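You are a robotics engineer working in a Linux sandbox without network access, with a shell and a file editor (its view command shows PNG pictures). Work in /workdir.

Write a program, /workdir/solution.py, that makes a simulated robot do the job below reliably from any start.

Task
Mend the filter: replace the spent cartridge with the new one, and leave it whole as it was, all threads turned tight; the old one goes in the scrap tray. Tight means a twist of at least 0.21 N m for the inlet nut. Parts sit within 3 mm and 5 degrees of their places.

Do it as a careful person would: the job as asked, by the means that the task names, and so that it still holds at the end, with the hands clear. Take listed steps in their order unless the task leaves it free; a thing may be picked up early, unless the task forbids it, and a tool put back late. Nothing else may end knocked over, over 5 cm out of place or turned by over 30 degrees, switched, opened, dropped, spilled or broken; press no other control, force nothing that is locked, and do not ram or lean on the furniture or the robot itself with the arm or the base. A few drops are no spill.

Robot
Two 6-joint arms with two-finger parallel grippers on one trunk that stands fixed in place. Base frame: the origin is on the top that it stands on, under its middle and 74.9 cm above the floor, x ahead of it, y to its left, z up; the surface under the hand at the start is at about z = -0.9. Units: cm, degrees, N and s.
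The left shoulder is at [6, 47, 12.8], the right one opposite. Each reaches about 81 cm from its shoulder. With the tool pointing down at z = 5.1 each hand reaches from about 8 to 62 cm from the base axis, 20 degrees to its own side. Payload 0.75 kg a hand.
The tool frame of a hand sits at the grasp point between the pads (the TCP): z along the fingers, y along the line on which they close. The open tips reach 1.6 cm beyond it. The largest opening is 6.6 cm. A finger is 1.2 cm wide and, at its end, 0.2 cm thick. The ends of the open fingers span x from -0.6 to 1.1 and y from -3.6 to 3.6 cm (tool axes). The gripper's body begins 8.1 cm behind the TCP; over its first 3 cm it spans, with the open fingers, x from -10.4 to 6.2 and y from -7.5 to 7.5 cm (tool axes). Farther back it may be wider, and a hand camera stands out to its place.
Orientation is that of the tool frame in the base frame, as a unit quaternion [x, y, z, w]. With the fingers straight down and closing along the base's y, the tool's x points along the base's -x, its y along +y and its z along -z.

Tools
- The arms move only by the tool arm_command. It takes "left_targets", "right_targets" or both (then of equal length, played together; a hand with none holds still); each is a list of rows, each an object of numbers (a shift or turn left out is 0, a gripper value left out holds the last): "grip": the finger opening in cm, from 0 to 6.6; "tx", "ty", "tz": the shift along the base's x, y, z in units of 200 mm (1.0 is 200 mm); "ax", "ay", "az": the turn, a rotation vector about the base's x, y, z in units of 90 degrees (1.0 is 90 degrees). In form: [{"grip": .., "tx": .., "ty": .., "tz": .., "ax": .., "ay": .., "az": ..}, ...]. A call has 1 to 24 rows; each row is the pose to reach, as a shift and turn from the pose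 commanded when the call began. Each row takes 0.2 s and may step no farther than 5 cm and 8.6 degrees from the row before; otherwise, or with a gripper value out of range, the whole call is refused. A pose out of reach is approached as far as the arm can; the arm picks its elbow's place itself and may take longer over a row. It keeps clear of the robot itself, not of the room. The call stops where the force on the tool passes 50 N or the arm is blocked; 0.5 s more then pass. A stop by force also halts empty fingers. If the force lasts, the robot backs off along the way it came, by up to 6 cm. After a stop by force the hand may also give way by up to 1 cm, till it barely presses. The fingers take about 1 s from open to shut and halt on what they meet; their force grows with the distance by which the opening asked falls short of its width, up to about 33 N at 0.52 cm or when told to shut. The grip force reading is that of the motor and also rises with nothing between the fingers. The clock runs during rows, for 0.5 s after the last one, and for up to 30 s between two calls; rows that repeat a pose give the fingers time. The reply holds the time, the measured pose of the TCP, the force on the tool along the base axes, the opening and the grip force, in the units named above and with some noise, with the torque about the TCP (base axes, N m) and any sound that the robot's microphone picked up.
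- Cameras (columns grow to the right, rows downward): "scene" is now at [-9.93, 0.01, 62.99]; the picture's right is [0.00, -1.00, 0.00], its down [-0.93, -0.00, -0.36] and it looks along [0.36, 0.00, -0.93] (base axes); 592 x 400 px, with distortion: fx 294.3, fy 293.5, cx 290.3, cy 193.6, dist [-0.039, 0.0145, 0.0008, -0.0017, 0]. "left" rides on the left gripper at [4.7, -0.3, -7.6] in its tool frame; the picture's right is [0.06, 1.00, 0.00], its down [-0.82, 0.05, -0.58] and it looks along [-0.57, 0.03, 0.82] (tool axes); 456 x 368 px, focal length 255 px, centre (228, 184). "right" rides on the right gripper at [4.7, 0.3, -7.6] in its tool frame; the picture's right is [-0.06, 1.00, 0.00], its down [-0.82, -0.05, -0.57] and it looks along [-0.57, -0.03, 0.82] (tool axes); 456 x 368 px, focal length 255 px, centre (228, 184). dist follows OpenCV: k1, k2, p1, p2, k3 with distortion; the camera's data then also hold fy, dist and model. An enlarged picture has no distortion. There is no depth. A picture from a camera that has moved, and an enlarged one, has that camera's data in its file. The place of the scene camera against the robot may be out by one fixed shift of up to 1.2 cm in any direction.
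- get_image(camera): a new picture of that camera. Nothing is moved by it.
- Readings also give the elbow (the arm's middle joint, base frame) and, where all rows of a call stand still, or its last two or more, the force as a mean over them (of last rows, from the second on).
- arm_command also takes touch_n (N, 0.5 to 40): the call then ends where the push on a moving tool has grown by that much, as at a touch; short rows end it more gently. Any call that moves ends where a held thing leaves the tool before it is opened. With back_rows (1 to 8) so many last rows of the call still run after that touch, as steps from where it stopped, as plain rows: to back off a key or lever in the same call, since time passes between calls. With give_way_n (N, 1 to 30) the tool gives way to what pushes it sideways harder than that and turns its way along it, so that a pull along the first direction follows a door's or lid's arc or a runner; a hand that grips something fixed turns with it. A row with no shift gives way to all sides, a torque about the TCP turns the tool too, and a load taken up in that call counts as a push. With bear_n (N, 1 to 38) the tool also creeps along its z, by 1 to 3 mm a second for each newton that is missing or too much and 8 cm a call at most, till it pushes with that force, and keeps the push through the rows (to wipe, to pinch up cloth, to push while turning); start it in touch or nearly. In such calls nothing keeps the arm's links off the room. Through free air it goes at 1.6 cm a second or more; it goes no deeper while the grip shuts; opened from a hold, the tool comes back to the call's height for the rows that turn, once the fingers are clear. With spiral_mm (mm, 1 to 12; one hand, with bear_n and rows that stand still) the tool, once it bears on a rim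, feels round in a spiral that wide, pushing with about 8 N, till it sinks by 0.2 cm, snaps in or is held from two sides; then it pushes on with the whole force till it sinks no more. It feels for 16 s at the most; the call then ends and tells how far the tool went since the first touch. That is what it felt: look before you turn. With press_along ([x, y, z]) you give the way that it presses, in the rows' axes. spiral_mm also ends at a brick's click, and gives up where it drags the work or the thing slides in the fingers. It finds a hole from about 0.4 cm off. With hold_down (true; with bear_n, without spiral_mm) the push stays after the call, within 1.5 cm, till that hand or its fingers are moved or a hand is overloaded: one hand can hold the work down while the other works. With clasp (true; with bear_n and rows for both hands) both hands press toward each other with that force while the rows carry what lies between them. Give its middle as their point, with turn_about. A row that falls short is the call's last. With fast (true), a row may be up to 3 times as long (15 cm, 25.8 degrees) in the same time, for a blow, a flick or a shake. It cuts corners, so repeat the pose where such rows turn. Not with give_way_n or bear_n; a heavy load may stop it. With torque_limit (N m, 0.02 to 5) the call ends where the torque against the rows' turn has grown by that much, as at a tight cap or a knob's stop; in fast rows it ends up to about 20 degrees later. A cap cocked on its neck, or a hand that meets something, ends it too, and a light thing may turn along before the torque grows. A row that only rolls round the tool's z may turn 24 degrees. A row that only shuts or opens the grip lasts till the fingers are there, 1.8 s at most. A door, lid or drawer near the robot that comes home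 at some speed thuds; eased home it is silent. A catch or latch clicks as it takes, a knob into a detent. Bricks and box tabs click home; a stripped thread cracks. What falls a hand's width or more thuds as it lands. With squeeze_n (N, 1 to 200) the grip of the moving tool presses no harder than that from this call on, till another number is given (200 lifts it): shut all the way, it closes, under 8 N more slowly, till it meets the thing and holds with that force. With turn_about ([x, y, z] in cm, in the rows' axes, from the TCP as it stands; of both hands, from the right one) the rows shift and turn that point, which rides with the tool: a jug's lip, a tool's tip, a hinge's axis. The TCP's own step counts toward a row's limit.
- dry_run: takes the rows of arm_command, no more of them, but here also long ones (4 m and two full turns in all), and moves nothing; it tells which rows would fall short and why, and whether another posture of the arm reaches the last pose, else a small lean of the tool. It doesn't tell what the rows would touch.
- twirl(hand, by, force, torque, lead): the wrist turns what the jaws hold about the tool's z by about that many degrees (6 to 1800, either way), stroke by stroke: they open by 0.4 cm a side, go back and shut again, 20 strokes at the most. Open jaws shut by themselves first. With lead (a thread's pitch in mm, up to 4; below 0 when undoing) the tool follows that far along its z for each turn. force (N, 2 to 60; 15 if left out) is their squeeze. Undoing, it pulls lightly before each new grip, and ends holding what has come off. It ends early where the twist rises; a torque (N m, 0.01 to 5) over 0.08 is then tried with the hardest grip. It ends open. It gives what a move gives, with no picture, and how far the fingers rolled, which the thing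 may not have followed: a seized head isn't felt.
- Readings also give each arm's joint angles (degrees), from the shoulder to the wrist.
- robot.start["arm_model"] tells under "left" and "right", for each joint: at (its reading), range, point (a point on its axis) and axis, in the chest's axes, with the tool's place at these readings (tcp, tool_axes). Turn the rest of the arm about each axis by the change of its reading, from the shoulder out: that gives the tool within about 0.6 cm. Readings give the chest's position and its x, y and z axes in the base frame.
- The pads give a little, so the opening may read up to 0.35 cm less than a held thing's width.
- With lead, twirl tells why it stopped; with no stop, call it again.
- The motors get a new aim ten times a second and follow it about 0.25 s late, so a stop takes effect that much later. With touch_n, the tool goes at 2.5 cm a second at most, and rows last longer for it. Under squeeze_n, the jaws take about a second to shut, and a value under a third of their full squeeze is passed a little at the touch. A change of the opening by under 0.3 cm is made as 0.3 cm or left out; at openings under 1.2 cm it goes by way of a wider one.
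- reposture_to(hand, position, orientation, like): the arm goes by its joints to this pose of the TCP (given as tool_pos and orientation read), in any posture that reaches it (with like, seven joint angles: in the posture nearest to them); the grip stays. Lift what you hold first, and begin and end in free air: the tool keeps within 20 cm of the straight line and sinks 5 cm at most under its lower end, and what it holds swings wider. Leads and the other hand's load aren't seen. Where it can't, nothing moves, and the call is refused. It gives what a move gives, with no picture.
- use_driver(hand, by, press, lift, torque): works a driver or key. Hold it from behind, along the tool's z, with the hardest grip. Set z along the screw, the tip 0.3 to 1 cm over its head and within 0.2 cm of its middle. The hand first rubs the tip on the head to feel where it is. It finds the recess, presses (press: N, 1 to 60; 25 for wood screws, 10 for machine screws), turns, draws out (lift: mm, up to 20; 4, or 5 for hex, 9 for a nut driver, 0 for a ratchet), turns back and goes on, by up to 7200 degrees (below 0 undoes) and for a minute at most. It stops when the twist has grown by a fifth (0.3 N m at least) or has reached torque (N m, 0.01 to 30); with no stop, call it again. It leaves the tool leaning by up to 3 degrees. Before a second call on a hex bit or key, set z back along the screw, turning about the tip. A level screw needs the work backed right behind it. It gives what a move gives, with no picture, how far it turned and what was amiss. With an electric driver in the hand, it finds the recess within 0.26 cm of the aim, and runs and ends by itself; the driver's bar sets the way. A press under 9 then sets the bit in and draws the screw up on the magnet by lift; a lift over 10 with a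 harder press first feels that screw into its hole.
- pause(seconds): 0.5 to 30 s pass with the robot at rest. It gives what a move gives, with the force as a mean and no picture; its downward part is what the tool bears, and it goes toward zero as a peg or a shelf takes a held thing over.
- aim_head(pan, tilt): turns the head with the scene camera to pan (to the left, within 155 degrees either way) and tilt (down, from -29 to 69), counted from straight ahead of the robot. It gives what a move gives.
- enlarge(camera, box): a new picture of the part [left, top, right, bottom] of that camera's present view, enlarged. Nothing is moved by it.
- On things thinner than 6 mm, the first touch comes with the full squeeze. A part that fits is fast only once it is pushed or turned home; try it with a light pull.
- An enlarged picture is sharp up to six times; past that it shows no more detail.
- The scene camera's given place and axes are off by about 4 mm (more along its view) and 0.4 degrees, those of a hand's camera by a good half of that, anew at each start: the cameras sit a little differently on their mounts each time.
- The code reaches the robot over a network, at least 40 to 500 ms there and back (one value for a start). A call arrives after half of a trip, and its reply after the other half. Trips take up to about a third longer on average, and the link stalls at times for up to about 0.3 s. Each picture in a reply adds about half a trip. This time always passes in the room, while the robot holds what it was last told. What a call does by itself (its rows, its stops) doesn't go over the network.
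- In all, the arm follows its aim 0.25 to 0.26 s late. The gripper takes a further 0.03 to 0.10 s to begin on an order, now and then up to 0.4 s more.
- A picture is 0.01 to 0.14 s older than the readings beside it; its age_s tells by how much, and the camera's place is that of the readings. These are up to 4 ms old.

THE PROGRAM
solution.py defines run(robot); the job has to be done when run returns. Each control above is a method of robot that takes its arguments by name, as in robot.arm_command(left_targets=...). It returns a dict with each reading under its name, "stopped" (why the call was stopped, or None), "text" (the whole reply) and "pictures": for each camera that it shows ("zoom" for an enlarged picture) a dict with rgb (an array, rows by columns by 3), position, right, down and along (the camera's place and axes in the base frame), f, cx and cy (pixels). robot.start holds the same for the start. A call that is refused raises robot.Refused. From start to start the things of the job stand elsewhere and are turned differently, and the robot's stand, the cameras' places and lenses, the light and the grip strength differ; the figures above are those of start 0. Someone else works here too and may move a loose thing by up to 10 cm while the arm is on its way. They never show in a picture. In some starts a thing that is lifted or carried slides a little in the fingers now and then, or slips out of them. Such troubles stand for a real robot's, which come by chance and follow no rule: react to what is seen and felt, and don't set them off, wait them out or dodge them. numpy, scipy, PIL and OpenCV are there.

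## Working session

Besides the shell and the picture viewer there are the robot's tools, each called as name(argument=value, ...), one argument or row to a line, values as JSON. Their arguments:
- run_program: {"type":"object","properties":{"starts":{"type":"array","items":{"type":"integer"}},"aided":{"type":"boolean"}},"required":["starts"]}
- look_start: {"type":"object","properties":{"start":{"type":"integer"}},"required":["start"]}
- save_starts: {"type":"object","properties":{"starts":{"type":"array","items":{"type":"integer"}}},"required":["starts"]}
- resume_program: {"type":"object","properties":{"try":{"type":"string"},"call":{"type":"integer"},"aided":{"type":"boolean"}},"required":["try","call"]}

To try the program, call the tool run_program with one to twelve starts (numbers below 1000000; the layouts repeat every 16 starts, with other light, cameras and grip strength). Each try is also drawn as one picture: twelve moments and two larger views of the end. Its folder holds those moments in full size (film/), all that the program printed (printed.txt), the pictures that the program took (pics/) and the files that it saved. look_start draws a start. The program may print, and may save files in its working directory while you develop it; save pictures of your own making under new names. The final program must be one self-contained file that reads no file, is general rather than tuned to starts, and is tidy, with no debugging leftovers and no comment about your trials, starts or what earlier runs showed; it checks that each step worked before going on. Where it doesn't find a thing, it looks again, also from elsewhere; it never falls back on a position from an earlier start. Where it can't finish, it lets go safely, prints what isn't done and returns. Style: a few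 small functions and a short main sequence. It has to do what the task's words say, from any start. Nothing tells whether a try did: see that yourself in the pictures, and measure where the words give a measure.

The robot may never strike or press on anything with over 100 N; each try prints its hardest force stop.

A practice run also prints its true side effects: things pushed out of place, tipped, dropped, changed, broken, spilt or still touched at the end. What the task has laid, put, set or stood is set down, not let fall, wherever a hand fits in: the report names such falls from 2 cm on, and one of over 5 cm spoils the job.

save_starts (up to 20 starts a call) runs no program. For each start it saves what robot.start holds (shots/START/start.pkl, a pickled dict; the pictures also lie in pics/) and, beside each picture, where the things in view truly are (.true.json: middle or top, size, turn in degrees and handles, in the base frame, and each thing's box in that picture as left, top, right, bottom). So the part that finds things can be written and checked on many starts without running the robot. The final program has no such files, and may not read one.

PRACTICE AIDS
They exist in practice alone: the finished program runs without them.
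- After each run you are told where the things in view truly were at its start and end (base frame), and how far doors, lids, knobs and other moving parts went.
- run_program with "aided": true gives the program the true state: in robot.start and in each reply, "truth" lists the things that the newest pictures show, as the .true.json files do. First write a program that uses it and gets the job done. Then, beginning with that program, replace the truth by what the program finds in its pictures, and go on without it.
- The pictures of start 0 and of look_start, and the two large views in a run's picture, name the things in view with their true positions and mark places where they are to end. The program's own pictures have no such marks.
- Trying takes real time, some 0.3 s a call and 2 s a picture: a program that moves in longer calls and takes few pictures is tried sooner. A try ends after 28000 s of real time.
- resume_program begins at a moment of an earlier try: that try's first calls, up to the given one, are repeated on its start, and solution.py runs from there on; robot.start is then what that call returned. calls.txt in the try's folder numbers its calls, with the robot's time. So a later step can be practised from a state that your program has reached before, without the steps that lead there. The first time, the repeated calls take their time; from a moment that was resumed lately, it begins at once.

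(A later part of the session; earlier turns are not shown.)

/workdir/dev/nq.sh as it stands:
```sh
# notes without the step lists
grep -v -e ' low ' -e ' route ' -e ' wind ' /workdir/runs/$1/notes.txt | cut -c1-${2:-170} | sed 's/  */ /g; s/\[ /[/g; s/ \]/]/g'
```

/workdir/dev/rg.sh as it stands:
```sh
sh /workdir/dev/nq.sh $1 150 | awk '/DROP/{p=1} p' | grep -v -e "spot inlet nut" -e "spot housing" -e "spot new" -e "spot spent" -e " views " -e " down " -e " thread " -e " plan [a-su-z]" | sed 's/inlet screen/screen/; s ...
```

```bash
cd /workdir && cp dev/final_v5.py solution.py; sh dev/rg.sh 091_start464 | grep -v -e "spot screen" -e "spot pad" | cut -c1-110 | awk '!/spot cup/' | head -32; sh dev/nq.sh 091_start468 140 | grep -v -e "spot " | tail -24; grep route runs/091_start468/notes.txt | tail -3
```

```text
[312] DROP edge cup [20. 36. 2.26 0. -40. 0.]
[332] fallen cup [13.33 26.82 1.34] [16.28 26.99 2.51] [-0.18 -0.89 -0.43] 0.00
[334] fallen cup [13.33 26.82 1.34] [12.82 29.68 2.96] [0.04 0.48 -0.88] 0.05
[337] fallen cup [13.33 26.82 1.34] [13.89 27.78 0.51] [-0.57 -0.76 -0.32] 0.03
[339] fallen cup [13.33 26.82 1.34] [15.56 25.24 3.34] [-0.01 0.27 -0.96] 0.03
[342] fallen cup [13.33 26.82 1.34] [10.93 29.66 3.01] [-0.74 -0.13 -0.66] 0.01
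[345] fallen cup [13.33 26.82 1.34] [15.71 29.24 0.42] [0.9 0.44 -0.02] 0.03
[347] fallen cup [13.33 26.82 1.34] [13.91 28.89 1.95] [0.09 -0.81 -0.58] 0.04
[349] fallen cup [13.33 26.82 1.34] [12.48 24.86 3.15] [-0.28 0.29 -0.91] 0.13
[351] fallen cup [13.33 26.82 1.34] [15.76 29.43 3.25] [0.19 -0.89 -0.41] 0.00
[353] fallen cup [13.33 26.82 1.34] [10.51 23.01 3.84] [-0.5 -0.84 0.2] 0.00
[355] fallen cup [13.33 26.82 1.34] [14.79 29.18 5.57] [0.97 0.02 0.24] 0.02
[358] fallen cup [13.33 26.82 1.34] [17.22 27.69 1.71] [0.98 -0.15 -0.09] 0.01
[360] fallen cup [34.46 32.89 1.34] [35.41 31.4 4.13] [0.51 0.64 -0.58] 0.00
[362] fallen cup [34.46 32.89 1.34] [35.33 37.8 4.89] [-0.3 0.95 -0.12] 0.00
[364] fallen cup [34.46 32.89 1.34] [34.46 32.89 2.64] [0. 0. 1.] -0.00
[366] fallen cup [34.46 32.89 1.34] [37.59 37.49 4.27] [-0.96 0.07 -0.27] 0.00
[368] fallen cup [34.46 32.89 1.34] [35.8 33.55 0.04] [-0.54 -0.74 -0.39] 0.01
[370] fallen cup [34.46 32.89 1.34] [37.43 31.1 1.82] [-0.5 -0.58 -0.64] 0.01
[372] fallen cup [34.46 32.89 1.34] [36.24 36.4 3.71] [-0.56 0.77 0.32] 0.00
[374] fallen cup [34.46 32.89 1.34] [35.52 30.34 3.28] [-0.1 0.9 -0.42] 0.01
[376] fallen cup [34.46 32.89 1.34] [35.87 32.75 1.34] [0.26 0.79 -0.56] 0.00
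[379] fallen cup [34.46 32.89 1.34] [31.29 37.65 3.43] [-0.39 0.92 -0.09] 0.03
[382] fallen cup [34.46 32.89 1.34] [36.35 35.2 3.82] [0.51 -0.83 -0.21] 0.01
[384] fallen cup [34.46 32.89 1.34] [37.78 37.18 3.41] [0.26 0.97 -0.] 0.01
[386] fallen cup [18.57 35.37 1.34] [20.57 35.38 0.9] [0.92 -0.32 -0.24] 0.26
[388] fallen cup [18.57 35.37 1.34] [18.05 37.15 0.28] [-0.42 0.82 -0.38] 0.26
[391] fallen cup [18.57 35.37 1.34] [17.97 37.13 0.09] [-0.91 0.22 -0.36] 0.25
[394] fallen cup [18.57 35.37 1.34] [18.26 37.13 1.23] [-0.19 0.93 -0.3] 0.27
[396] fallen cup [18.57 35.37 1.34] [18.82 37.09 0.65] [-0.24 0.85 -0.48] 0.29
[399] fallen cup [18.57 35.37 1.34] [17.34 37.5 1.05] [-0.87 0.46 -0.16] 0.27
[401] fallen cup [18.57 35.37 1.34] [19.37 37.02 1.46] [-0.34 0.93 0.12] 0.20
[473] fallen sediment pad [-9.15 -14.95 4.06] [-9.3 -14.9 0.46] [0.01 -0. 1.] 1.07
[473] MISSED the left hand has no free way to [-12.9 -8.8 12.6]
[488] views 99 1.58
[491] fallen sediment pad [-9.15 -14.95 4.06] [-9.33 -14.88 0.45] [0.01 -0.01 1.] 1.10
[491] MISSED the left hand has no free way to [-14.3 -10.2 12.2]
[506] views 99 1.78
[509] fallen sediment pad [-9.15 -14.95 4.06] [-9.3 -14.9 0.45] [0.01 -0.01 1.] 1.11
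[509] MISSED the left hand has no free way to [-13.7 -7.5 11.4]
[524] views 99 1.66
[527] fallen sediment pad [-9.15 -14.95 4.06] [-9.3 -14.89 0.44] [0.02 -0.01 1.] 1.10
[527] MISSED the left hand has no free way to [-13.5 -9.8 12.3]
[542] views 99 1.74
[545] fallen sediment pad [-9.15 -14.95 4.06] [-9.32 -14.91 0.44] [0.01 -0.01 1.] 1.12
[545] MISSED the left hand has no free way to [-12.7 -9.1 13.]
[560] views 99 1.78
[563] fallen sediment pad [-9.15 -14.95 4.06] [-9.31 -14.89 0.48] [0.01 -0.01 1.] 1.05
[563] MISSED the left hand has no free way to [-14.3 -10.7 12.4]
[578] views 99 1.70
[581] fallen sediment pad [-9.15 -14.95 4.06] [-9.3 -14.91 0.46] [0.01 -0. 1.] 1.11
[581] MISSED the left hand has no free way to [-14.7 -10.6 12.6]
[596] views 99 2.05
[599] fallen sediment pad [-9.15 -14.95 4.06] [-9.29 -14.88 0.44] [0.01 -0.01 1.] 1.13
[599] MISSED the left hand has no free way to [-14.6 -10.5 12.9]
[603] cpu 263.05
[596] route [ -5.8  -14.    -3.14] [8.42 0.71 1.27] 2.11 -2.32 2.11
[599] route [ 3.36 -0.29 -2.21] [-13.55   5.8   -3.74] 2.11 -3.23 -2.99
[601] route [14.    8.04 -0.63] [-2.84 -8.31 -2.63] -2.03 -2.03 -2.03
```

```bash
cd /workdir && ls dev | head -100 && cmp solution.py dev/final_v5.py && echo same && wc -l solution.py dev/[a-g]_*.py
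```

```text
a_base.py
b_arm.py
brief.sh
build.sh
c_pic.py
cal.pkl
calls.py
cum.py
d_rim.py
devlog.py
e1.py
e2.py
e3.py
e4.py
e5.py
e6.py
e_scene.py
ed.py
f_room.py
fal.py
final.sh
final_v1.py
final_v2.py
final_v3.py
final_v4.py
final_v5.py
fit1.py
fits.py
g_job.py
keep.py
keep1
keep2
keep3
keep4
keep5
kin.py
last.sh
lay.pkl
lay.py
lf.py
lib0.py
mast.py
mkres.py
mont.py
nq.sh
nv.sh
obs.pkl
off.py
old_b_arm.txt
old_g_job.txt
paper.py
proj.py
rel.py
rg.sh
rng.sh
sfm.py
sfm_007_start0.pkl
sfm_007_start11.pkl
sfm_007_start16.pkl
sfm_007_start2.pkl
slips.py
steps.sh
sum.sh
t1.py
t10.py
t11.py
t12.py
t13.py
t14.py
t15.py
t16.py
t17.py
t18.py
t19.py
t2.py
t20.py
t21.py
t22.py
t23.py
t24.py
t25.py
t26.py
t27.pkl
t27.py
t28.py
t29.py
t3.py
t30.pkl
t30.py
t31.py
t32.py
t33.py
t34.py
t35.pkl
t35.py
t36.py
t37.py
t38.py
t39.py
t4.py
same
  1350 solution.py
    59 dev/a_base.py
   245 dev/b_arm.py
    87 dev/c_pic.py
    75 dev/d_rim.py
    83 dev/e_scene.py
   167 dev/f_room.py
   661 dev/g_job.py
  2727 total
```

```bash
cd /workdir && cat dev/g_job.py
```

```text
# ---------------------------------------------------------------- the job

# The parts' shapes as circles (radius, height); their common scale is measured.
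SPIGOT = [(0.99, -0.075), (0.913, 0), (0.67, 0), (0.595, -0.075)]      # the nut from above
BORE = [(1.45, 0), (0.55, 0), (1.46, -1.5)]                            # and from below
DOME = [(0.62, 0), (2.5, -0.53), (2.53, -8.9)]                         # the housing from above
MOUTH = [(2.53, 0), (2.3, 0), (2.5, -8.4)]                             # and from below
DISC = [(2.1, -0.05), (1.85, 0), (0.87, 0), (0.6, 0)]                  # the face of a ring or a cartridge
PILE, PAD, CUP, DRUM = (DISC + [(2.1, -height)] for height in (3.9, 1.1, 1.9, 3.55))
GREEN, WHITE, ORANGE = [(90, 0.3, 45), (160, 1, 999)], [(0, 0, 155), (360, 0.3, 999)], [(8, 0.45, 140), (55, 1, 999)]
ROD = 13.9       # height of the filter's rod over the table
SEEN = 0.45      # the least score of a part's circles in a picture that shows it
STANDS = 0.78    # the same for a part on the table, which shows whole and may be upside down
CAUGHT = 0.45    # a part that rests this far over its seat has caught on something
LEVEL = 0.985    # the least cosine of the lean of a part that stands
TIGHT = 0.45     # N m of twist for the nut, as read with the wrist's friction
SPREAD = np.array([1.0, 0.4, 0.4, 2.5, 2.5, 2.5, 0.2, 0.2, 0.2, 0.2, 0.2, 0.2])   # of an arm's errors
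ASIDE, TRAY, FILTER = "set aside", "put in the scrap tray", "fitted to the filter"


class Job:
    """The steps of the job, and what is known about the things."""

    def __init__(self, robot):
        self.robot, self.random = robot, np.random.default_rng(0)
        self.arms = [Arm(robot, "left"), Arm(robot, "right")]
        self.nut = Part("inlet nut", SPIGOT, BORE, 1.5, 2.42, 15.35, 0.45, 0.35, colour=yellowness)
        self.housing = Part("housing", DOME, MOUTH, 2.53, 8.9, 12.85, 1.7, 1.2)
        self.pile = Part("pile of rings", PILE, PILE, 2.1, 3.9, 12.2, 1.8, 0.35, tint=GREEN)
        self.rings = [Part("inlet screen", DISC, DISC, 2.1, 0.9, 12.2, -1.0, 0.35, tint=GREEN),
                      Part("sediment pad", PAD, PAD, 2.1, 1.1, 11.3, -0.9, 0.35, tint=WHITE),
                      Part("bead cup", CUP, CUP, 2.1, 1.9, 10.2, -0.2, 0.35, tint=ORANGE)]
        self.spent = Part("spent cartridge", DRUM, DRUM, 2.1, 3.55, 8.3, 0.9, None, (0, 12, 24))
        self.new = Part("new cartridge", DRUM, DRUM, 2.1, 3.55, 8.3, 0.9, 0.8, (0, 12, 24), blueness)
        self.room = Room([self.nut, self.housing, self.pile, self.spent, self.new])
        self.shift = np.zeros(3)      # of the scene camera from its given place
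        self.worker = None            # the arm that works on the filter

    # ---- finding things

    def scene(self, pan=0):
        """A picture of the scene camera, with the hands out of its way."""
        self.clear_away()
        self.robot.aim_head(pan=pan, tilt=69)
        return Picture(self.robot.get_image(camera="scene")["pictures"]["scene"], shift=self.shift)

    def sightings(self, near):
        """Pictures from more and more places: from the head first, then from the hands over this place."""
        for pan in (0, 60, -60):
            yield self.scene(pan)
        for arm in sorted(self.arms, key=lambda arm: not arm.calibrated) if self.worker else []:
            self.clear_away()
            for pose in self.views(arm, np.r_[near[:2], self.room.table + 13], 4):
                self.go(arm, pose)
                yield Picture(self.robot.get_image(camera=arm.name)["pictures"][arm.name], arm)

    def seek(self, name, near, find):
        """Looks from one place after another till a picture shows the thing."""
        if not any(find(picture) for picture in self.sightings(near)):
            raise Trouble(f"the {name} is nowhere to be seen")

    def spot(self, picture, part, height, least=STANDS):
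        """The part's top as this picture's camera sees it: where it was, near there, or where its colour is."""
        room, guesses = self.room, []
        last = part.origin if part.top is None else part.top
        if last is not None:
            guesses += [(last, 1.2), (np.r_[last[:2], height], 11)]
        if part.tint:
            guesses += [(part.seat, 4)]
        if part.colour:
            pixels = peaks(cv2.GaussianBlur(part.colour(picture.rgb), (0, 0), 4), 3)
            guesses += [(guess, 2.5) for guess in picture.points(pixels, height)] if len(pixels) else []
        for guess, reach in guesses:
            zoom = picture.enlarge(self.robot, guess[None], reach + 3.5)
            threaded = room.rod is not None and room.on_rod(guess)
            alike, depth = [] if threaded else room.others(part), 0.045 * norm(guess - zoom.place)
            top, _, quality = fit_rims(zoom, part.rims, guess, reach, depth, ignore=alike, tint=part.tint)
            note("spot", part.name, reach, top, top - guess, quality)
            if threaded and room.on_rod(top) and quality > (SEEN if part.tint else least):
                return top
            apart = not self.worker or room.distance(picture.level(top, height), [part, "tray"]) > -0.5
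            if apart and quality > STANDS:
                return top
        return None

    def locate(self, picture, part, least=STANDS):
        """Updates the part's place if the picture shows it elsewhere; tells whether it shows it at all."""
        height = self.room.table + part.height
        top = self.spot(picture, part, height, least)
        if top is None:
            return False
        if self.room.on_rod(top):
            part.top = np.r_[self.room.rod[:2], max(top[2], part.seat[2])]
        elif part.top is None or norm(picture.level(top, part.top[2]) - part.top) > 0.9:
            part.top = picture.level(top, height)
            note("LOCATED", part.name, part.top)
        return True

    def locate_tray(self, picture):
        tray = find_tray(picture, self.room.table)
        self.room.tray = tray or self.room.tray
        return tray is not None

    def survey(self):
        """Finds the tray and the loose parts anew; gives the picture."""
        scene = self.scene()
        self.locate_tray(scene)
        for part in self.room.parts:
            if not self.room.on_rod(part.top) and all(arm.load is not part for arm in self.arms):
                self.locate(scene, part)
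        return scene

    def chart(self, nut_top, scale):
        """Sets out the room from the place and the size of the nut on the whole filter."""
        room, scene = self.room, self.scene()
        for part in room.parts:
            part.resize(scale)
        room.table = nut_top[2] - self.nut.level
        room.rod = np.r_[nut_top[:2], room.table + ROD * scale]
        for part in room.parts:
            part.seat = np.r_[nut_top[:2], room.table + part.level]
            part.top = None if part is self.new else part.seat
        room.leaflet, room.bare = find_leaflet(scene, room.table), bare_table(scene, room.table)
        self.locate_tray(scene)
        note("chart", scale, self.shift, room.table, room.tray and room.tray[0])

    def locate_filter(self, scene):
        """Finds the filter by its nut, and calibrates the nearer arm and the scene camera on it."""
        nut, height = self.nut, self.room.table + self.nut.level
        seen = self.spot(scene, nut, height)
        if seen is None:
            return False
        self.chart(scene.level(seen, height), nut.scale)
        arm = min(self.arms, key=lambda arm: norm(arm.shoulder - seen))
        try:
            scale = self.calibrate(arm, nut, 0.8)
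        except Missed:
            return False
        self.worker, self.shift = arm, nut.top - scene.place - (seen - scene.place) * scale / nut.scale
        self.chart(nut.top, scale)
        return True

    def views(self, arm, point, count, least_tilt=-18):
        """Free poses, as unlike as can be and the farthest first, from which the hand camera sees the point."""
        views = self.random.uniform([-3, -1.5, 4, -100, least_tilt, -16], [0, 1.5, 11, 100, 36, 16], (1500, 6))
        poses = np.column_stack([np.tile(point, (len(views), 1)), views[:, 3:]])
        poses[:, :3] -= (arm.axes_at(poses) @ views[:, :3, None])[..., 0]
        gap = self.room.clearance(arm, poses)
        free = gap > np.clip(np.sort(gap)[-100], 1, 3)
        note("views", free.sum(), np.sort(gap)[-100])
        if free.sum() < count:
            return []
        marks, poses = views[free] * [3, 3, 4, 0.3, 1, 1], poses[free]
        chosen = [np.argmin(norm(marks - [0, 0, 44, 0, 0, 0]))]
        while len(chosen) < count:
            chosen.append(norm(marks[:, None] - marks[chosen]).min(1).argmax())
        return poses[chosen[:1] + sorted(chosen[1:], key=lambda index: -marks[index, 2])]

    def calibrate(self, arm, part, doubt):
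        """Finds the arm's errors and the part's place from many views of its top; gives the part's scale."""
        guess, values, pictures, seen = part.top, np.r_[arm.errors, part.top, part.scale], [], []

        def measure(picture, reach):
            top, _, quality = fit_rims(picture, part.model[0] * values[15], values[12:15], reach, reach)
            note("view", top - values[12:15], quality)
            return (top - picture.place) @ picture.axes / values[15], quality

        def misses(values):
            for picture in pictures:
                picture.calibrate(values[:12])
            thought = np.array([(values[12:15] - picture.place) @ picture.axes for picture in pictures])
            scales = norm(thought) / norm(np.array(seen))
            grown = (guess[2] - self.room.table) * (values[15] / part.scale - 1) * UP
            return np.r_[(thought / scales[:, None] - seen).ravel() / 0.015, (scales / values[15] - 1) / 0.005,
                         values[:12] / SPREAD, (values[12:15] - guess - grown) / doubt,
                         (values[15] - part.scale) / 0.04]

        for number, pose in enumerate(self.views(arm, guess, 12)):
            if number > 2 * len(pictures) + 1:
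                break
            self.go(arm, pose)
            reach = 3.2 if len(pictures) < 4 else 1.5
            picture = arm.snap(part.ends(values[12:15]), part.rims[:, 0].max() + reach)
            sight, quality = measure(picture, reach)
            if quality > SEEN:
                pictures.append(picture)
                seen.append(sight)
                values = least_squares(misses, values, loss="soft_l1", f_scale=3).x
                arm.adopt(values[:12])
        if len(pictures) >= 8:
            seen[:] = [measure(picture, 0.4)[0] for picture in pictures]
            values = least_squares(misses, values, loss="cauchy", f_scale=3).x
            note("calibrate", arm.name, values, "\n   ", norm(misses(values)[:3 * len(seen)].reshape(-1, 3)))
            if np.sort(norm(misses(values)[:3 * len(seen)].reshape(-1, 3)))[7] < 4:
                arm.adopt(values[:12])
                part.top, arm.calibrated = values[12:15], True
                return values[15]
        arm.adopt(np.zeros(12))
        raise Missed(f"the views of the {part.name} do not agree")

    def look(self, arm, part, reach=1.2, depth=0.8):
        """Finds the part's top with the hand camera."""
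        picture, guesses = arm.snap(part.ends(part.top), part.rims[:, 0].max() + reach + 0.3), [part.top]
        if part.tint and self.room.on_rod(part.top):      # loose rings may be anywhere on the rod, or on its tip
            guesses += [self.room.rod + height * UP for height in (1, -0.4, -1.8, -3.2, -4.6)]
        fits = [fit_rims(picture, part.rims, guess, reach, depth, tint=part.tint) for guess in guesses]
        top, _, quality = max(fits, key=lambda fit: fit[2])
        note("look", part.name, top, top - part.top, quality)
        if quality < (SEEN if self.room.on_rod(top) else STANDS):
            raise Lost(f"the {part.name} is not where it was")
        height = part.level if self.room.on_rod(top) else part.height
        if part is self.pile and top[2] < self.room.table + height - 0.65:
            raise Lost("the pile lacks a ring")
        part.top = top

    def look_in_hand(self, arm):
        """Finds how the held part sits in the fingers; tells how far it has slid out since the last look."""
        part, (place, R) = arm.load, arm.frame()
        top, axis = arm.held_top(), R @ arm.held[1]
        picture = arm.snap(part.ends(top, axis), part.rims[:, 0].max() + 1.2)
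        fits = [fit_rims(picture, part.rims, top - slide * axis, reach, 1.5 * reach, tilt, axis)
                for slide, reach, tilt in ((0, 0.7, 6), (1.4, 1.2, 12))]
        now, axis_now, quality = max(fits, key=lambda fit: fit[2])
        note("in hand", part.name, (now - top) @ R, np.degrees((axis_now - axis) @ R), quality, arm.width)
        if quality < SEEN:
            return np.inf
        arm.held = (now - place) @ R, axis_now @ R
        return (top - now) @ axis

    # ---- taking and putting

    def go(self, arm, pose, *onward):
        """Takes the hand on a free way to the pose, and straight on through any further poses."""
        arm.move(*self.room.route(arm, pose), *onward, step=2 if arm.load else 3)

    def clear_away(self, but=None):
        for arm in self.arms:
            if arm is not but and norm(arm.pose[:3] - arm.home[:3]) > 5:
                self.go(arm, arm.home)

    def sweep(self, arm, pose, skip):
        """The widest range of rolls that is free at this pose."""
        rolls = np.arange(-150, 151, 10.0)
        poses = np.tile(pose, (len(rolls), 1))
        poses[:, 3] = rolls
        gap = self.room.clearance(arm, poses, skip, 5)
        short, long = (ndimage.minimum_filter1d(gap, count, mode="constant").max() for count in (5, 12))
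        labels, _ = ndimage.label(gap >= min(short, np.clip(long, 1.5, 2.7)))
        free = rolls[labels == 1 + np.bincount(labels)[1:].argmax()]
        note("sweep", free[0], free[-1], short, long)
        return free[0], free[-1]

    def close_on(self, arm, part, axis=UP, width=None):
        """Shuts the fingers and checks by their opening that they hold the part."""
        place, R = arm.frame()
        arm.grip(0)
        note("grasp", part.name, arm.where() - arm.pose, arm.width, 2 * part.radius)
        if abs(arm.width + 0.15 - (width or 2 * part.radius)) > 0.5:
            raise Lost(f"the fingers did not close on the {part.name}")
        arm.held = (part.top - place) @ R, axis @ R

    def take(self, arm, part, pose):
        """Comes down on the part, takes it and lifts it free."""
        room = self.room
        self.clear_away(but=arm)
        if not arm.calibrated:
            self.calibrate(arm, part, 0.4)
        screwed = part is self.nut and room.on_rod(part.top)
        if screwed:
            start, end = self.sweep(arm, pose, room.around(part.top))
            pose[3] = start
        above = part.depth + TIP + 2.5
        self.go(arm, pose + max(above, room.headroom(pose) + TIP - pose[2]) * RISE, pose + above * RISE)
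< truncated lines 274-372 >
...> part.seat[2] + CAUGHT:
            raise Lost(f"the {part.name} stands too high in the filter")

    # ---- a part that has fallen

    def inspect(self, part, place):
        """Top and axis of the part, standing or lying, if two like looks or one clear one show it near here."""
        room, fits = self.room, []
        arm = min(self.arms, key=lambda arm: (not arm.calibrated, norm(arm.shoulder - place)))
        foot, step = np.r_[place[:2], room.table], 3 if part.tint else BLOCK * (norm((place - room.rod)[:2]) < 8)
        guess, part.top = part.top, foot + (step + part.height) * UP
        for pose in self.views(arm, place, 12, 12):
            self.go(arm, pose)
            picture = arm.snap(place[None], part.height / 2 + 4)
            top, axis, quality = fit_fallen(picture, part, foot, step, room.others(part))
            note("fallen", part.name, place, top, axis, quality)
            if quality > 1.35 * SEEN:
                if any(norm(top - fit[1]) < 0.5 and axis @ fit[2] > 0.97 for fit in fits):
                    return top, axis
                fits.append((quality, top, axis))
        quality, *best = max(fits, key=lambda fit: fit[0], default=[0])
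        if quality > 2 * SEEN:
            return best
        part.top = guess
        return None

    def find_fallen(self, part):
        """Inspects whatever unknown has come onto the table since the part was first moved."""
        places = newcomers(part.before, self.scene(), self.room.table + part.radius, self.room.rod)
        places = [place for place in places if self.room.distance(place, [part, "tray"]) > -1]
        return next(filter(None, (self.inspect(part, place) for place in places[:5])), None)

    def turns(self, arm, part, top, axis):
        """Ways to give a fallen part a quarter turn, or to move a part to where there is room, with their costs."""
        room, lies, upright, depth = self.room, abs(axis[2]) < 0.7, axis[2] > 0.7, max(part.depth + 0.9, 0.3)
        middle, yaw = top - depth * axis, np.degrees(np.arctan2(axis[1], axis[0]))
        spots, crowding = room.spots(part)
        nexts, later = room.holds(self.worker if upright else arm, part, spots, [0 if upright else 50])
        next_roll = nexts[0, (later[0] + crowding).argmin(), 3]
        ways = [(side, tilt, tilt) for side in range(0, 360, 90 if part.height < OPEN - 2 else 180)
                for tilt in (-25, 0, 25, 45) if lies or not side % 180]
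        for side, first, last in ways if upright else ways + [(180, 50, -40), (0, -40, 50)]:
            rolls = [(yaw + side - arm.heading(middle) + 180) % 360 - 180] if abs(axis[2]) < LEVEL else None
            picks, cost = room.holds(arm, part, [middle + (part.depth + 0.8) * UP], [first], rolls)
            rolls = [(next_roll + side) % 360 - 180] if lies and first == last else None
            puts, costs = room.holds(arm, part, spots, [last], rolls)
            costs = cost[0] + costs[0] + crowding + (20 + np.minimum(later[0], 60)) * (first == last)
            pick, put = picks[0, 0], puts[0, costs.argmin()]
            pick[:3] = middle - 1.2 * arm.axes_at(pick)[:, 2]
            rest = part.height - depth if upright or lies and first != last else part.radius
            put[2] = room.table + rest + 1.2 * np.cos(np.radians(last))
            cost = costs.min() + 40 * arm.caution * self.random.random()      # after a stop, other ways get a chance
            yield cost, arm, pick, put, top, axis, part.height if side % 180 else 2 * part.radius

    def rescue(self, part, top, axis):
        """Takes a fallen or hemmed-in part with a slanted hand, and sets it down, if need be at another slant."""
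        ends = [(top, axis)]
        if part in (self.new, self.spent, *self.rings) and axis[2] < 0.7:      # these are alike at both ends
            ends.append((top - part.height * axis, -axis))
        options = [way for arm in self.arms if arm.calibrated for end in ends for way in self.turns(arm, part, *end)]
        cost, arm, pick, put, top, axis, width = min(options, key=lambda option: option[0])
        note("plan turn", part.name, cost, np.isfinite([option[0] for option in options]).sum(), arm.name, pick, put, width)
        if cost == np.inf:
            raise Trouble(f"no hand can get at the {part.name}")
        above = (part.height / 2 + 4) * RISE
        self.clear_away(but=arm)
        self.go(arm, pick + above)
        arm.move(pick, step=1.5)
        arm.settle(0.15)
        part.top = top
        self.close_on(arm, part, axis, width)
        arm.load, part.top = part, None
        arm.move(pick + above, step=1)
        self.go(arm, put + above)
        arm.move(put + 1.5 * RISE, step=1.5)
        arm.lower(put[2] - 1)
        note("stood", arm.where() - put)
        self.release(arm, part)

    # ---- the nut

    def regrip(self, arm, roll):
        """Lets go of the nut, rolls back and takes it anew at the height where it now is."""
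        nut = self.nut
        nut.top, arm.load = arm.held_top(), None
        arm.ease()
        arm.grip(2 * nut.radius + 2)
        arm.roll(roll, 22)
        self.look(arm, nut, 0.5, 0.6)
        arm.move(np.r_[self.room.rod[:2], nut.top[2] - nut.depth, roll, 0, 0])
        arm.settle()
        self.close_on(arm, nut)

    def unscrew(self, arm, start, end):
        """Undoes the nut stroke by stroke, till it follows a light pull."""
        arm.roll(start)
        for _ in range(int(4000 / (end - start))):
            arm.roll(end)
            if arm.pull():
                return
            self.regrip(arm, start)
        raise Missed("the nut does not come off")

    def engage(self, arm, roll):
        """Turns the nut a little on the rod's tip, here and there, till the thread holds it against a light pull."""
        top = middle = np.r_[self.room.rod[:2], arm.held_top()[2]]
        for tries in range(16):
            self.nut.top, arm.load = top, None
            arm.move(arm.pose_for(top - 0.25 * UP, roll), arm.pose_for(top - 0.25 * UP, roll - 35), free=False)
            if not arm.pull():
                return
            note("NOT ENGAGED", tries)
            self.nut.top, arm.load, top = None, self.nut, middle + spiral(tries)
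            self.look_in_hand(arm)
            arm.move(arm.pose_for(top + 0.8 * UP, roll))
            arm.settle()
            arm.lower(arm.pose[2] - 1.5)
            top[2] = arm.held_top()[2]
        raise Missed("the nut does not take the thread")

    def screw(self, arm, start, end):
        """Turns the nut down stroke by stroke, and then tight in small steps."""
        self.regrip(arm, start)
        for _ in range(int(4500 / (start - end))):
            arm.move(arm.pose - 0.25 * RISE, free=False)
            free = True
            while free and arm.pose[3] > end:
                free = arm.roll(max(end, arm.pose[3] - 115), 5, torque_limit=0.22) and arm.twist < 0.25
                note("wind", arm.pose[3], arm.push, arm.twist)
            self.regrip(arm, start)
            twists = []
            while not free and len(twists) < 16 and max(twists, default=0) < TIGHT:
                arm.roll(arm.pose[3] - 2.5)
                twists.append(arm.twist)
            if twists and twists[-1] > 0.75 * TIGHT:
                note("tight", np.array(twists))
                return
        raise Missed("the nut does not get tight")

    # ---- planning

    def plan(self, part, goal):
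        """The arm and its poses to take and to put the part, and whether that is the goal or a stop on the way."""
        room, options = self.room, []
        arms = self.arms if len(part.tilts) > 1 else [self.worker]
        spots, crowding = room.spots(part)
        stops = {arm: room.holds(arm, part, spots) for arm in arms}
        ends, onward = {}, np.maximum(norm(spots - self.worker.shoulder) - norm(room.rod - self.worker.shoulder), 0) / 4
        if goal != ASIDE:
            top = part.seat if goal == FILTER else room.tray[0] + part.height * UP
            ends = {arm: room.holds(arm, part, [top]) for arm in (arms if goal == TRAY else [self.worker])}
            onward = 5 + np.min([(stops[arm][1] + cost).min(0) for arm, (_, cost) in ends.items()], 0)
        for arm in arms:
            picks, first = room.holds(arm, part, [part.top])
            choices = [(stops[arm][0], stops[arm][1] + crowding + onward, goal == ASIDE)]
            for puts, cost, final in choices + ([(*ends[arm], True)] if arm in ends else []):
                tilt, index = np.unravel_index((first + cost).argmin(), cost.shape)
                options.append(((first + cost).min(), arm, picks[tilt, 0], puts[tilt, index], final))
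        best = min(options, key=lambda option: option[0])
        note("plan", part.name, np.array([option[0] for option in options]), best[1].name, *best[2:])
        if best[0] < np.inf:
            return best[1:]
        if room.on_rod(part.top):
            raise Trouble(f"no hand can get at the {part.name}")
        self.rescue(part, *self.inspect(part, part.top - part.height / 2 * UP) or (part.top, UP))
        raise Missed(f"the {part.name} was hemmed in")

    def back_off(self):
        """Raises the hands from where a step went amiss, and sees whether a part has left the fingers."""
        for arm in self.arms:
            part = arm.load
            if part and arm.width < 2 * part.radius - 1:
                top, arm.load = arm.held_top(), None
                part.top = part.seat if self.room.on_rod(top) else np.r_[top[:2], self.room.table + part.height]
            if arm.load:
                arm.move(arm.pose + max(self.room.rise(part, arm.held_top()), 0) * RISE, step=1)
            elif norm(arm.pose[:3] - arm.home[:3]) > 5:
                arm.grip(OPEN)
                with suppress(Missed):      # as far as it goes
                    arm.draw_up(np.clip(arm.pose[2] + 4.5, self.room.headroom(arm.pose), self.nut.seat[2] + 3.5))

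    def empty_hands(self):
        """Sets aside what the hands hold; the pile away from where it may have left a ring."""
        for arm in self.arms:
            if arm.load:
                spots, crowding = self.room.spots(arm.load, self.pile.origin if arm.load is self.pile else None)
                puts, cost = self.room.holds(arm, arm.load, spots, [arm.pose_for(spots[0], 0)[4]])
                self.set_down(arm, puts[0, (cost[0] + crowding).argmin()], unsure=True)

    def find(self, part):
        """Finds the part anew, and stands it up if it has fallen; a ring may lie on others, and gets a close look."""
        seen = self.locate(self.scene(), part)
        if seen and (self.room.on_rod(part.top) or part not in self.rings):
            return
        fallen = seen and self.inspect(part, part.top) or self.find_fallen(part)
        if fallen and (fallen[1][2] > LEVEL or part is self.spent and self.room.in_tray(fallen[0])):
            part.top = fallen[0]
        elif fallen:
            self.rescue(part, *fallen)
        else:
            near = next(top for top in (part.top, part.origin, self.room.rod) if top is not None)
            self.seek(part.name, near, lambda picture: self.locate(picture, part, SEEN))

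    def split(self, pile):
        """Gives up the pile as a whole: its rings become parts of their own, which have yet to be found."""
        for ring in self.rings:
            ring.resize(pile.scale)
            ring.seat, ring.origin = (top + (ring.level - pile.level) * UP for top in (pile.seat, pile.top))
            ring.before = pile.before
        self.room.parts = [part for part in self.room.parts if part is not pile] + self.rings
        self.room.bare = bare_table(self.scene(), self.room.table)

    def arrived(self, part, goal):
        """Whether the part is at its goal without being carried there."""
        if goal == ASIDE:
            return abs(part.top[2] - part.height - self.room.table) < 0.55
        return goal == TRAY and self.room.in_tray(part.top)

    def carry(self, part, goal):
        """Carries the part to its goal, and begins anew where that goes amiss."""
        miss, losses = None, 0
        for arm in self.arms:
            arm.caution /= 2
        for _ in range(14):
            try:
                if miss:
                    self.back_off()
                scene = self.survey()
                part.before = part.before or scene
                self.empty_hands()
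                if part is self.pile:
                    if losses > (1 if self.room.on_rod(part.top) else 0):      # the rod keeps the rings together
                        return self.split(part)
                elif miss or part.top is None or part in self.rings:
                    self.find(part)
                if goal == TRAY and self.room.tray is None:
                    self.seek("scrap tray", -self.room.rod, self.locate_tray)
                if self.arrived(part, goal):
                    return
                miss = None
                arm, pick, put, final = self.plan(part, goal)
                self.take(arm, part, pick)
                if final and goal == FILTER:
                    return self.fit(arm, put[3])
                self.set_down(arm, put)
                if final:
                    return
            except Missed as error:
                miss, losses = error, losses + isinstance(error, Lost)
                note("MISSED", miss)
        raise Trouble(miss or f"the {part.name} is out of reach")

    def bring(self, part, goal):
        """Gets the part to its goal; a pile that has come apart is laid out from the top, and goes ring by ring."""
        if part in self.room.parts:
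            self.carry(part, goal)
        if part not in self.room.parts:
            for ring in self.rings[:-1]:
                self.carry(ring, ASIDE)
            for ring in self.rings[::-1]:
                self.carry(ring, goal)

    def give_up(self):
        """Sets down what the hands hold and takes them out of the way."""
        for step in (self.back_off, self.empty_hands, self.clear_away):
            try:
                step()
            except (Trouble, self.robot.Refused) as trouble:
                print(f"While letting go, {trouble}.")


def run(robot):
    """Takes the filter apart, swaps the cartridge and builds it up again; the last step checks the tray."""
    job = Job(robot)
    steps = [(job.nut, ASIDE), (job.housing, ASIDE), (job.pile, ASIDE), (job.spent, TRAY), (job.new, FILTER),
             (job.pile, FILTER), (job.housing, FILTER), (job.nut, FILTER), (job.spent, TRAY)]
    try:
        for arm in job.arms:
            arm.start_out()
        job.seek("filter", None, job.locate_filter)
        while steps:
            job.bring(*steps[0])
            steps.pop(0)
        print("The filter is mended.")
    except (Trouble, robot.Refused) as trouble:
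        left = "; ".join(f"{part.name} {goal}" for part, goal in steps[:-1] or steps)
        print(f"Stopped, as {trouble}. Not done: {left}.")
        job.give_up()
```

```bash
cd /workdir && sed -n 270,376p dev/g_job.py
```

```text
            start, end = self.sweep(arm, pose, room.around(part.top))
            pose[3] = start
        above = part.depth + TIP + 2.5
        self.go(arm, pose + max(above, room.headroom(pose) + TIP - pose[2]) * RISE, pose + above * RISE)
        self.look(arm, part)
        pose = np.r_[part.top - part.depth * UP, pose[3:]]
        if screwed and part.top[2] > part.seat[2] + 0.3:
            pose[3] += 25      # room to turn it in a little, as a nut may jam at the very end of its thread
        if part is self.pile and 1.3 < part.top[2] - part.seat[2] < part.height:
            pose[2] = part.top[2] + 0.1      # rings on the rod's tip: the fingers must not reach past them
        arm.move(pose + (above - 1) * RISE, pose, step=1.5)
        arm.settle(0.06 if screwed or part.tint else 0.15)
        self.close_on(arm, part)
        if screwed:
            self.unscrew(arm, start, end)
        self.lift(arm, part)

    def lift(self, arm, part):
        """Lifts the part a little and then free; puts it down again if it has slid in the fingers."""
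        pose, part.origin = arm.pose, part.top
        arm.load, part.top = part, None
        arm.move(pose + 3 * RISE, step=0.6)
        if not part.slack or self.look_in_hand(arm) < part.slack:
            return arm.move(pose + self.room.rise(part, part.origin) * RISE, step=1)
        if part is self.pile and not self.room.on_rod(part.origin):
            arm.move(pose + 5 * RISE, step=1)
            self.empty_hands()
        else:
            arm.move(pose + 2.6 * RISE, free=False)
            arm.lower(pose[2])
            arm.grip(2 * part.radius + 1.4)
            arm.load, part.top = None, part.origin
        raise Missed(f"the {part.name} slid in the fingers")

    def release(self, arm, part):
        """Lets go, draws back and checks that the part stands there."""
        part.top, arm.load = arm.held_top(), None
        arm.grip(2 * part.radius + 1.4)
        arm.draw_up(part.top[2] + 2.5)
        arm.grip(OPEN)
        self.look(arm, part)
        arm.draw_up(self.room.headroom(arm.pose))

    def set_down(self, arm, put, unsure=False):
        """Stands the held part on the table or in the tray; if unsure how far it reaches down, feels from high up."""
        part = arm.load
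        top = put[:3] + part.depth * UP
        self.go(arm, arm.pose_for(top + 5 * UP, put[3]))
        unsure |= self.look_in_hand(arm) == np.inf
        pose = arm.pose_for(top, put[3])
        above = pose + (4.2 if unsure or self.room.in_tray(top) else 1) * RISE
        arm.move(above + 0.6 * RISE, above, step=1.5)
        limits = [1.5, 4.2 if unsure else 1.5]      # two touches, as a joint may stick once
        if not any(arm.lower(pose[2] - 4) and arm.height() < pose[2] + limit for limit in limits):
            raise Missed(f"the {part.name} did not come to stand where it should")
        note("down", part.name, arm.where() - pose)
        self.release(arm, part)

    def thread(self, arm, roll, deep):
        """Lowers the held part over the rod till its top rests this deep, feeling round where it catches."""
        part, rod = arm.load, self.room.rod
        back = (arm.shoulder - rod) * [1, 1, 0]
        self.go(arm, arm.pose_for(rod + 4 * back / norm(back) + (part.height + 2.5) * UP, roll))
        if self.look_in_hand(arm) > (part.slack if part is self.pile else part.height):
            self.empty_hands()
            raise Missed(f"the {part.name} does not sit right in the fingers")
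        meets = self.pile.seat[2] if part is self.housing else rod[2]
        pose = arm.pose_for(np.r_[rod[:2], meets + part.height + 1.4], roll)
        arm.move(arm.pose_for(rod + (part.height + 2) * UP, roll), pose, step=1)
        arm.settle()
        for _ in range(3):      # steps in free air, from which the arm learns how it lags on the way down
            arm.move(arm.pose - 0.25 * RISE)
            note("low", arm.push, arm.height() - arm.pose[2], norm((arm.where() - arm.pose)[:2]))
        tries = 0
        while tries < 20 and arm.lower(arm.pose_for(part.seat, roll)[2] - 1):
            note("thread", part.name, arm.where() - pose, arm.held_top()[2] - deep)
            if tries % 4 == 1 and arm.held_top()[2] > deep:
                self.look_in_hand(arm)
                pose = arm.pose_for(np.r_[rod[:2], arm.held_top()[2] + 0.6], roll)
            if arm.held_top()[2] < deep:
                return
            if not tries or arm.height() < pose[2] - 1.1:
                pose, tries = np.r_[pose[:2], arm.height() + 0.6, pose[3:]], 0
            tries += 1
            lag = np.clip((arm.pose - arm.where())[:3], -0.3, 0.3) * [0.8, 0.8, 0]
            beside = pose + np.r_[spiral(tries) + lag, 0, 0, 0]
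            arm.move(arm.pose + 0.5 * RISE, free=False)
            arm.move(beside + 0.2 * RISE, beside - 0.1 * RISE, free=False)
        raise Lost(f"the {part.name} does not go down to its place")

    def fit(self, arm, roll):
        """Puts the held part in its place in the filter."""
        part, room = arm.load, self.room
        if part is self.nut:
            end, roll = self.sweep(arm, arm.pose_for(part.seat, 0), room.around(part.seat))
            self.thread(arm, roll, room.rod[2] + part.height + 0.8)
            self.engage(arm, roll)
            self.screw(arm, roll, end)
        else:
            self.thread(arm, roll, part.seat[2] + (CAUGHT if part is self.housing else 1.2))
        self.release(arm, part)
        note("seated", part.name, part.top - part.seat)
        if part.top[2] > part.seat[2] + CAUGHT:
            raise Lost(f"the {part.name} stands too high in the filter")

    # ---- a part that has fallen
```

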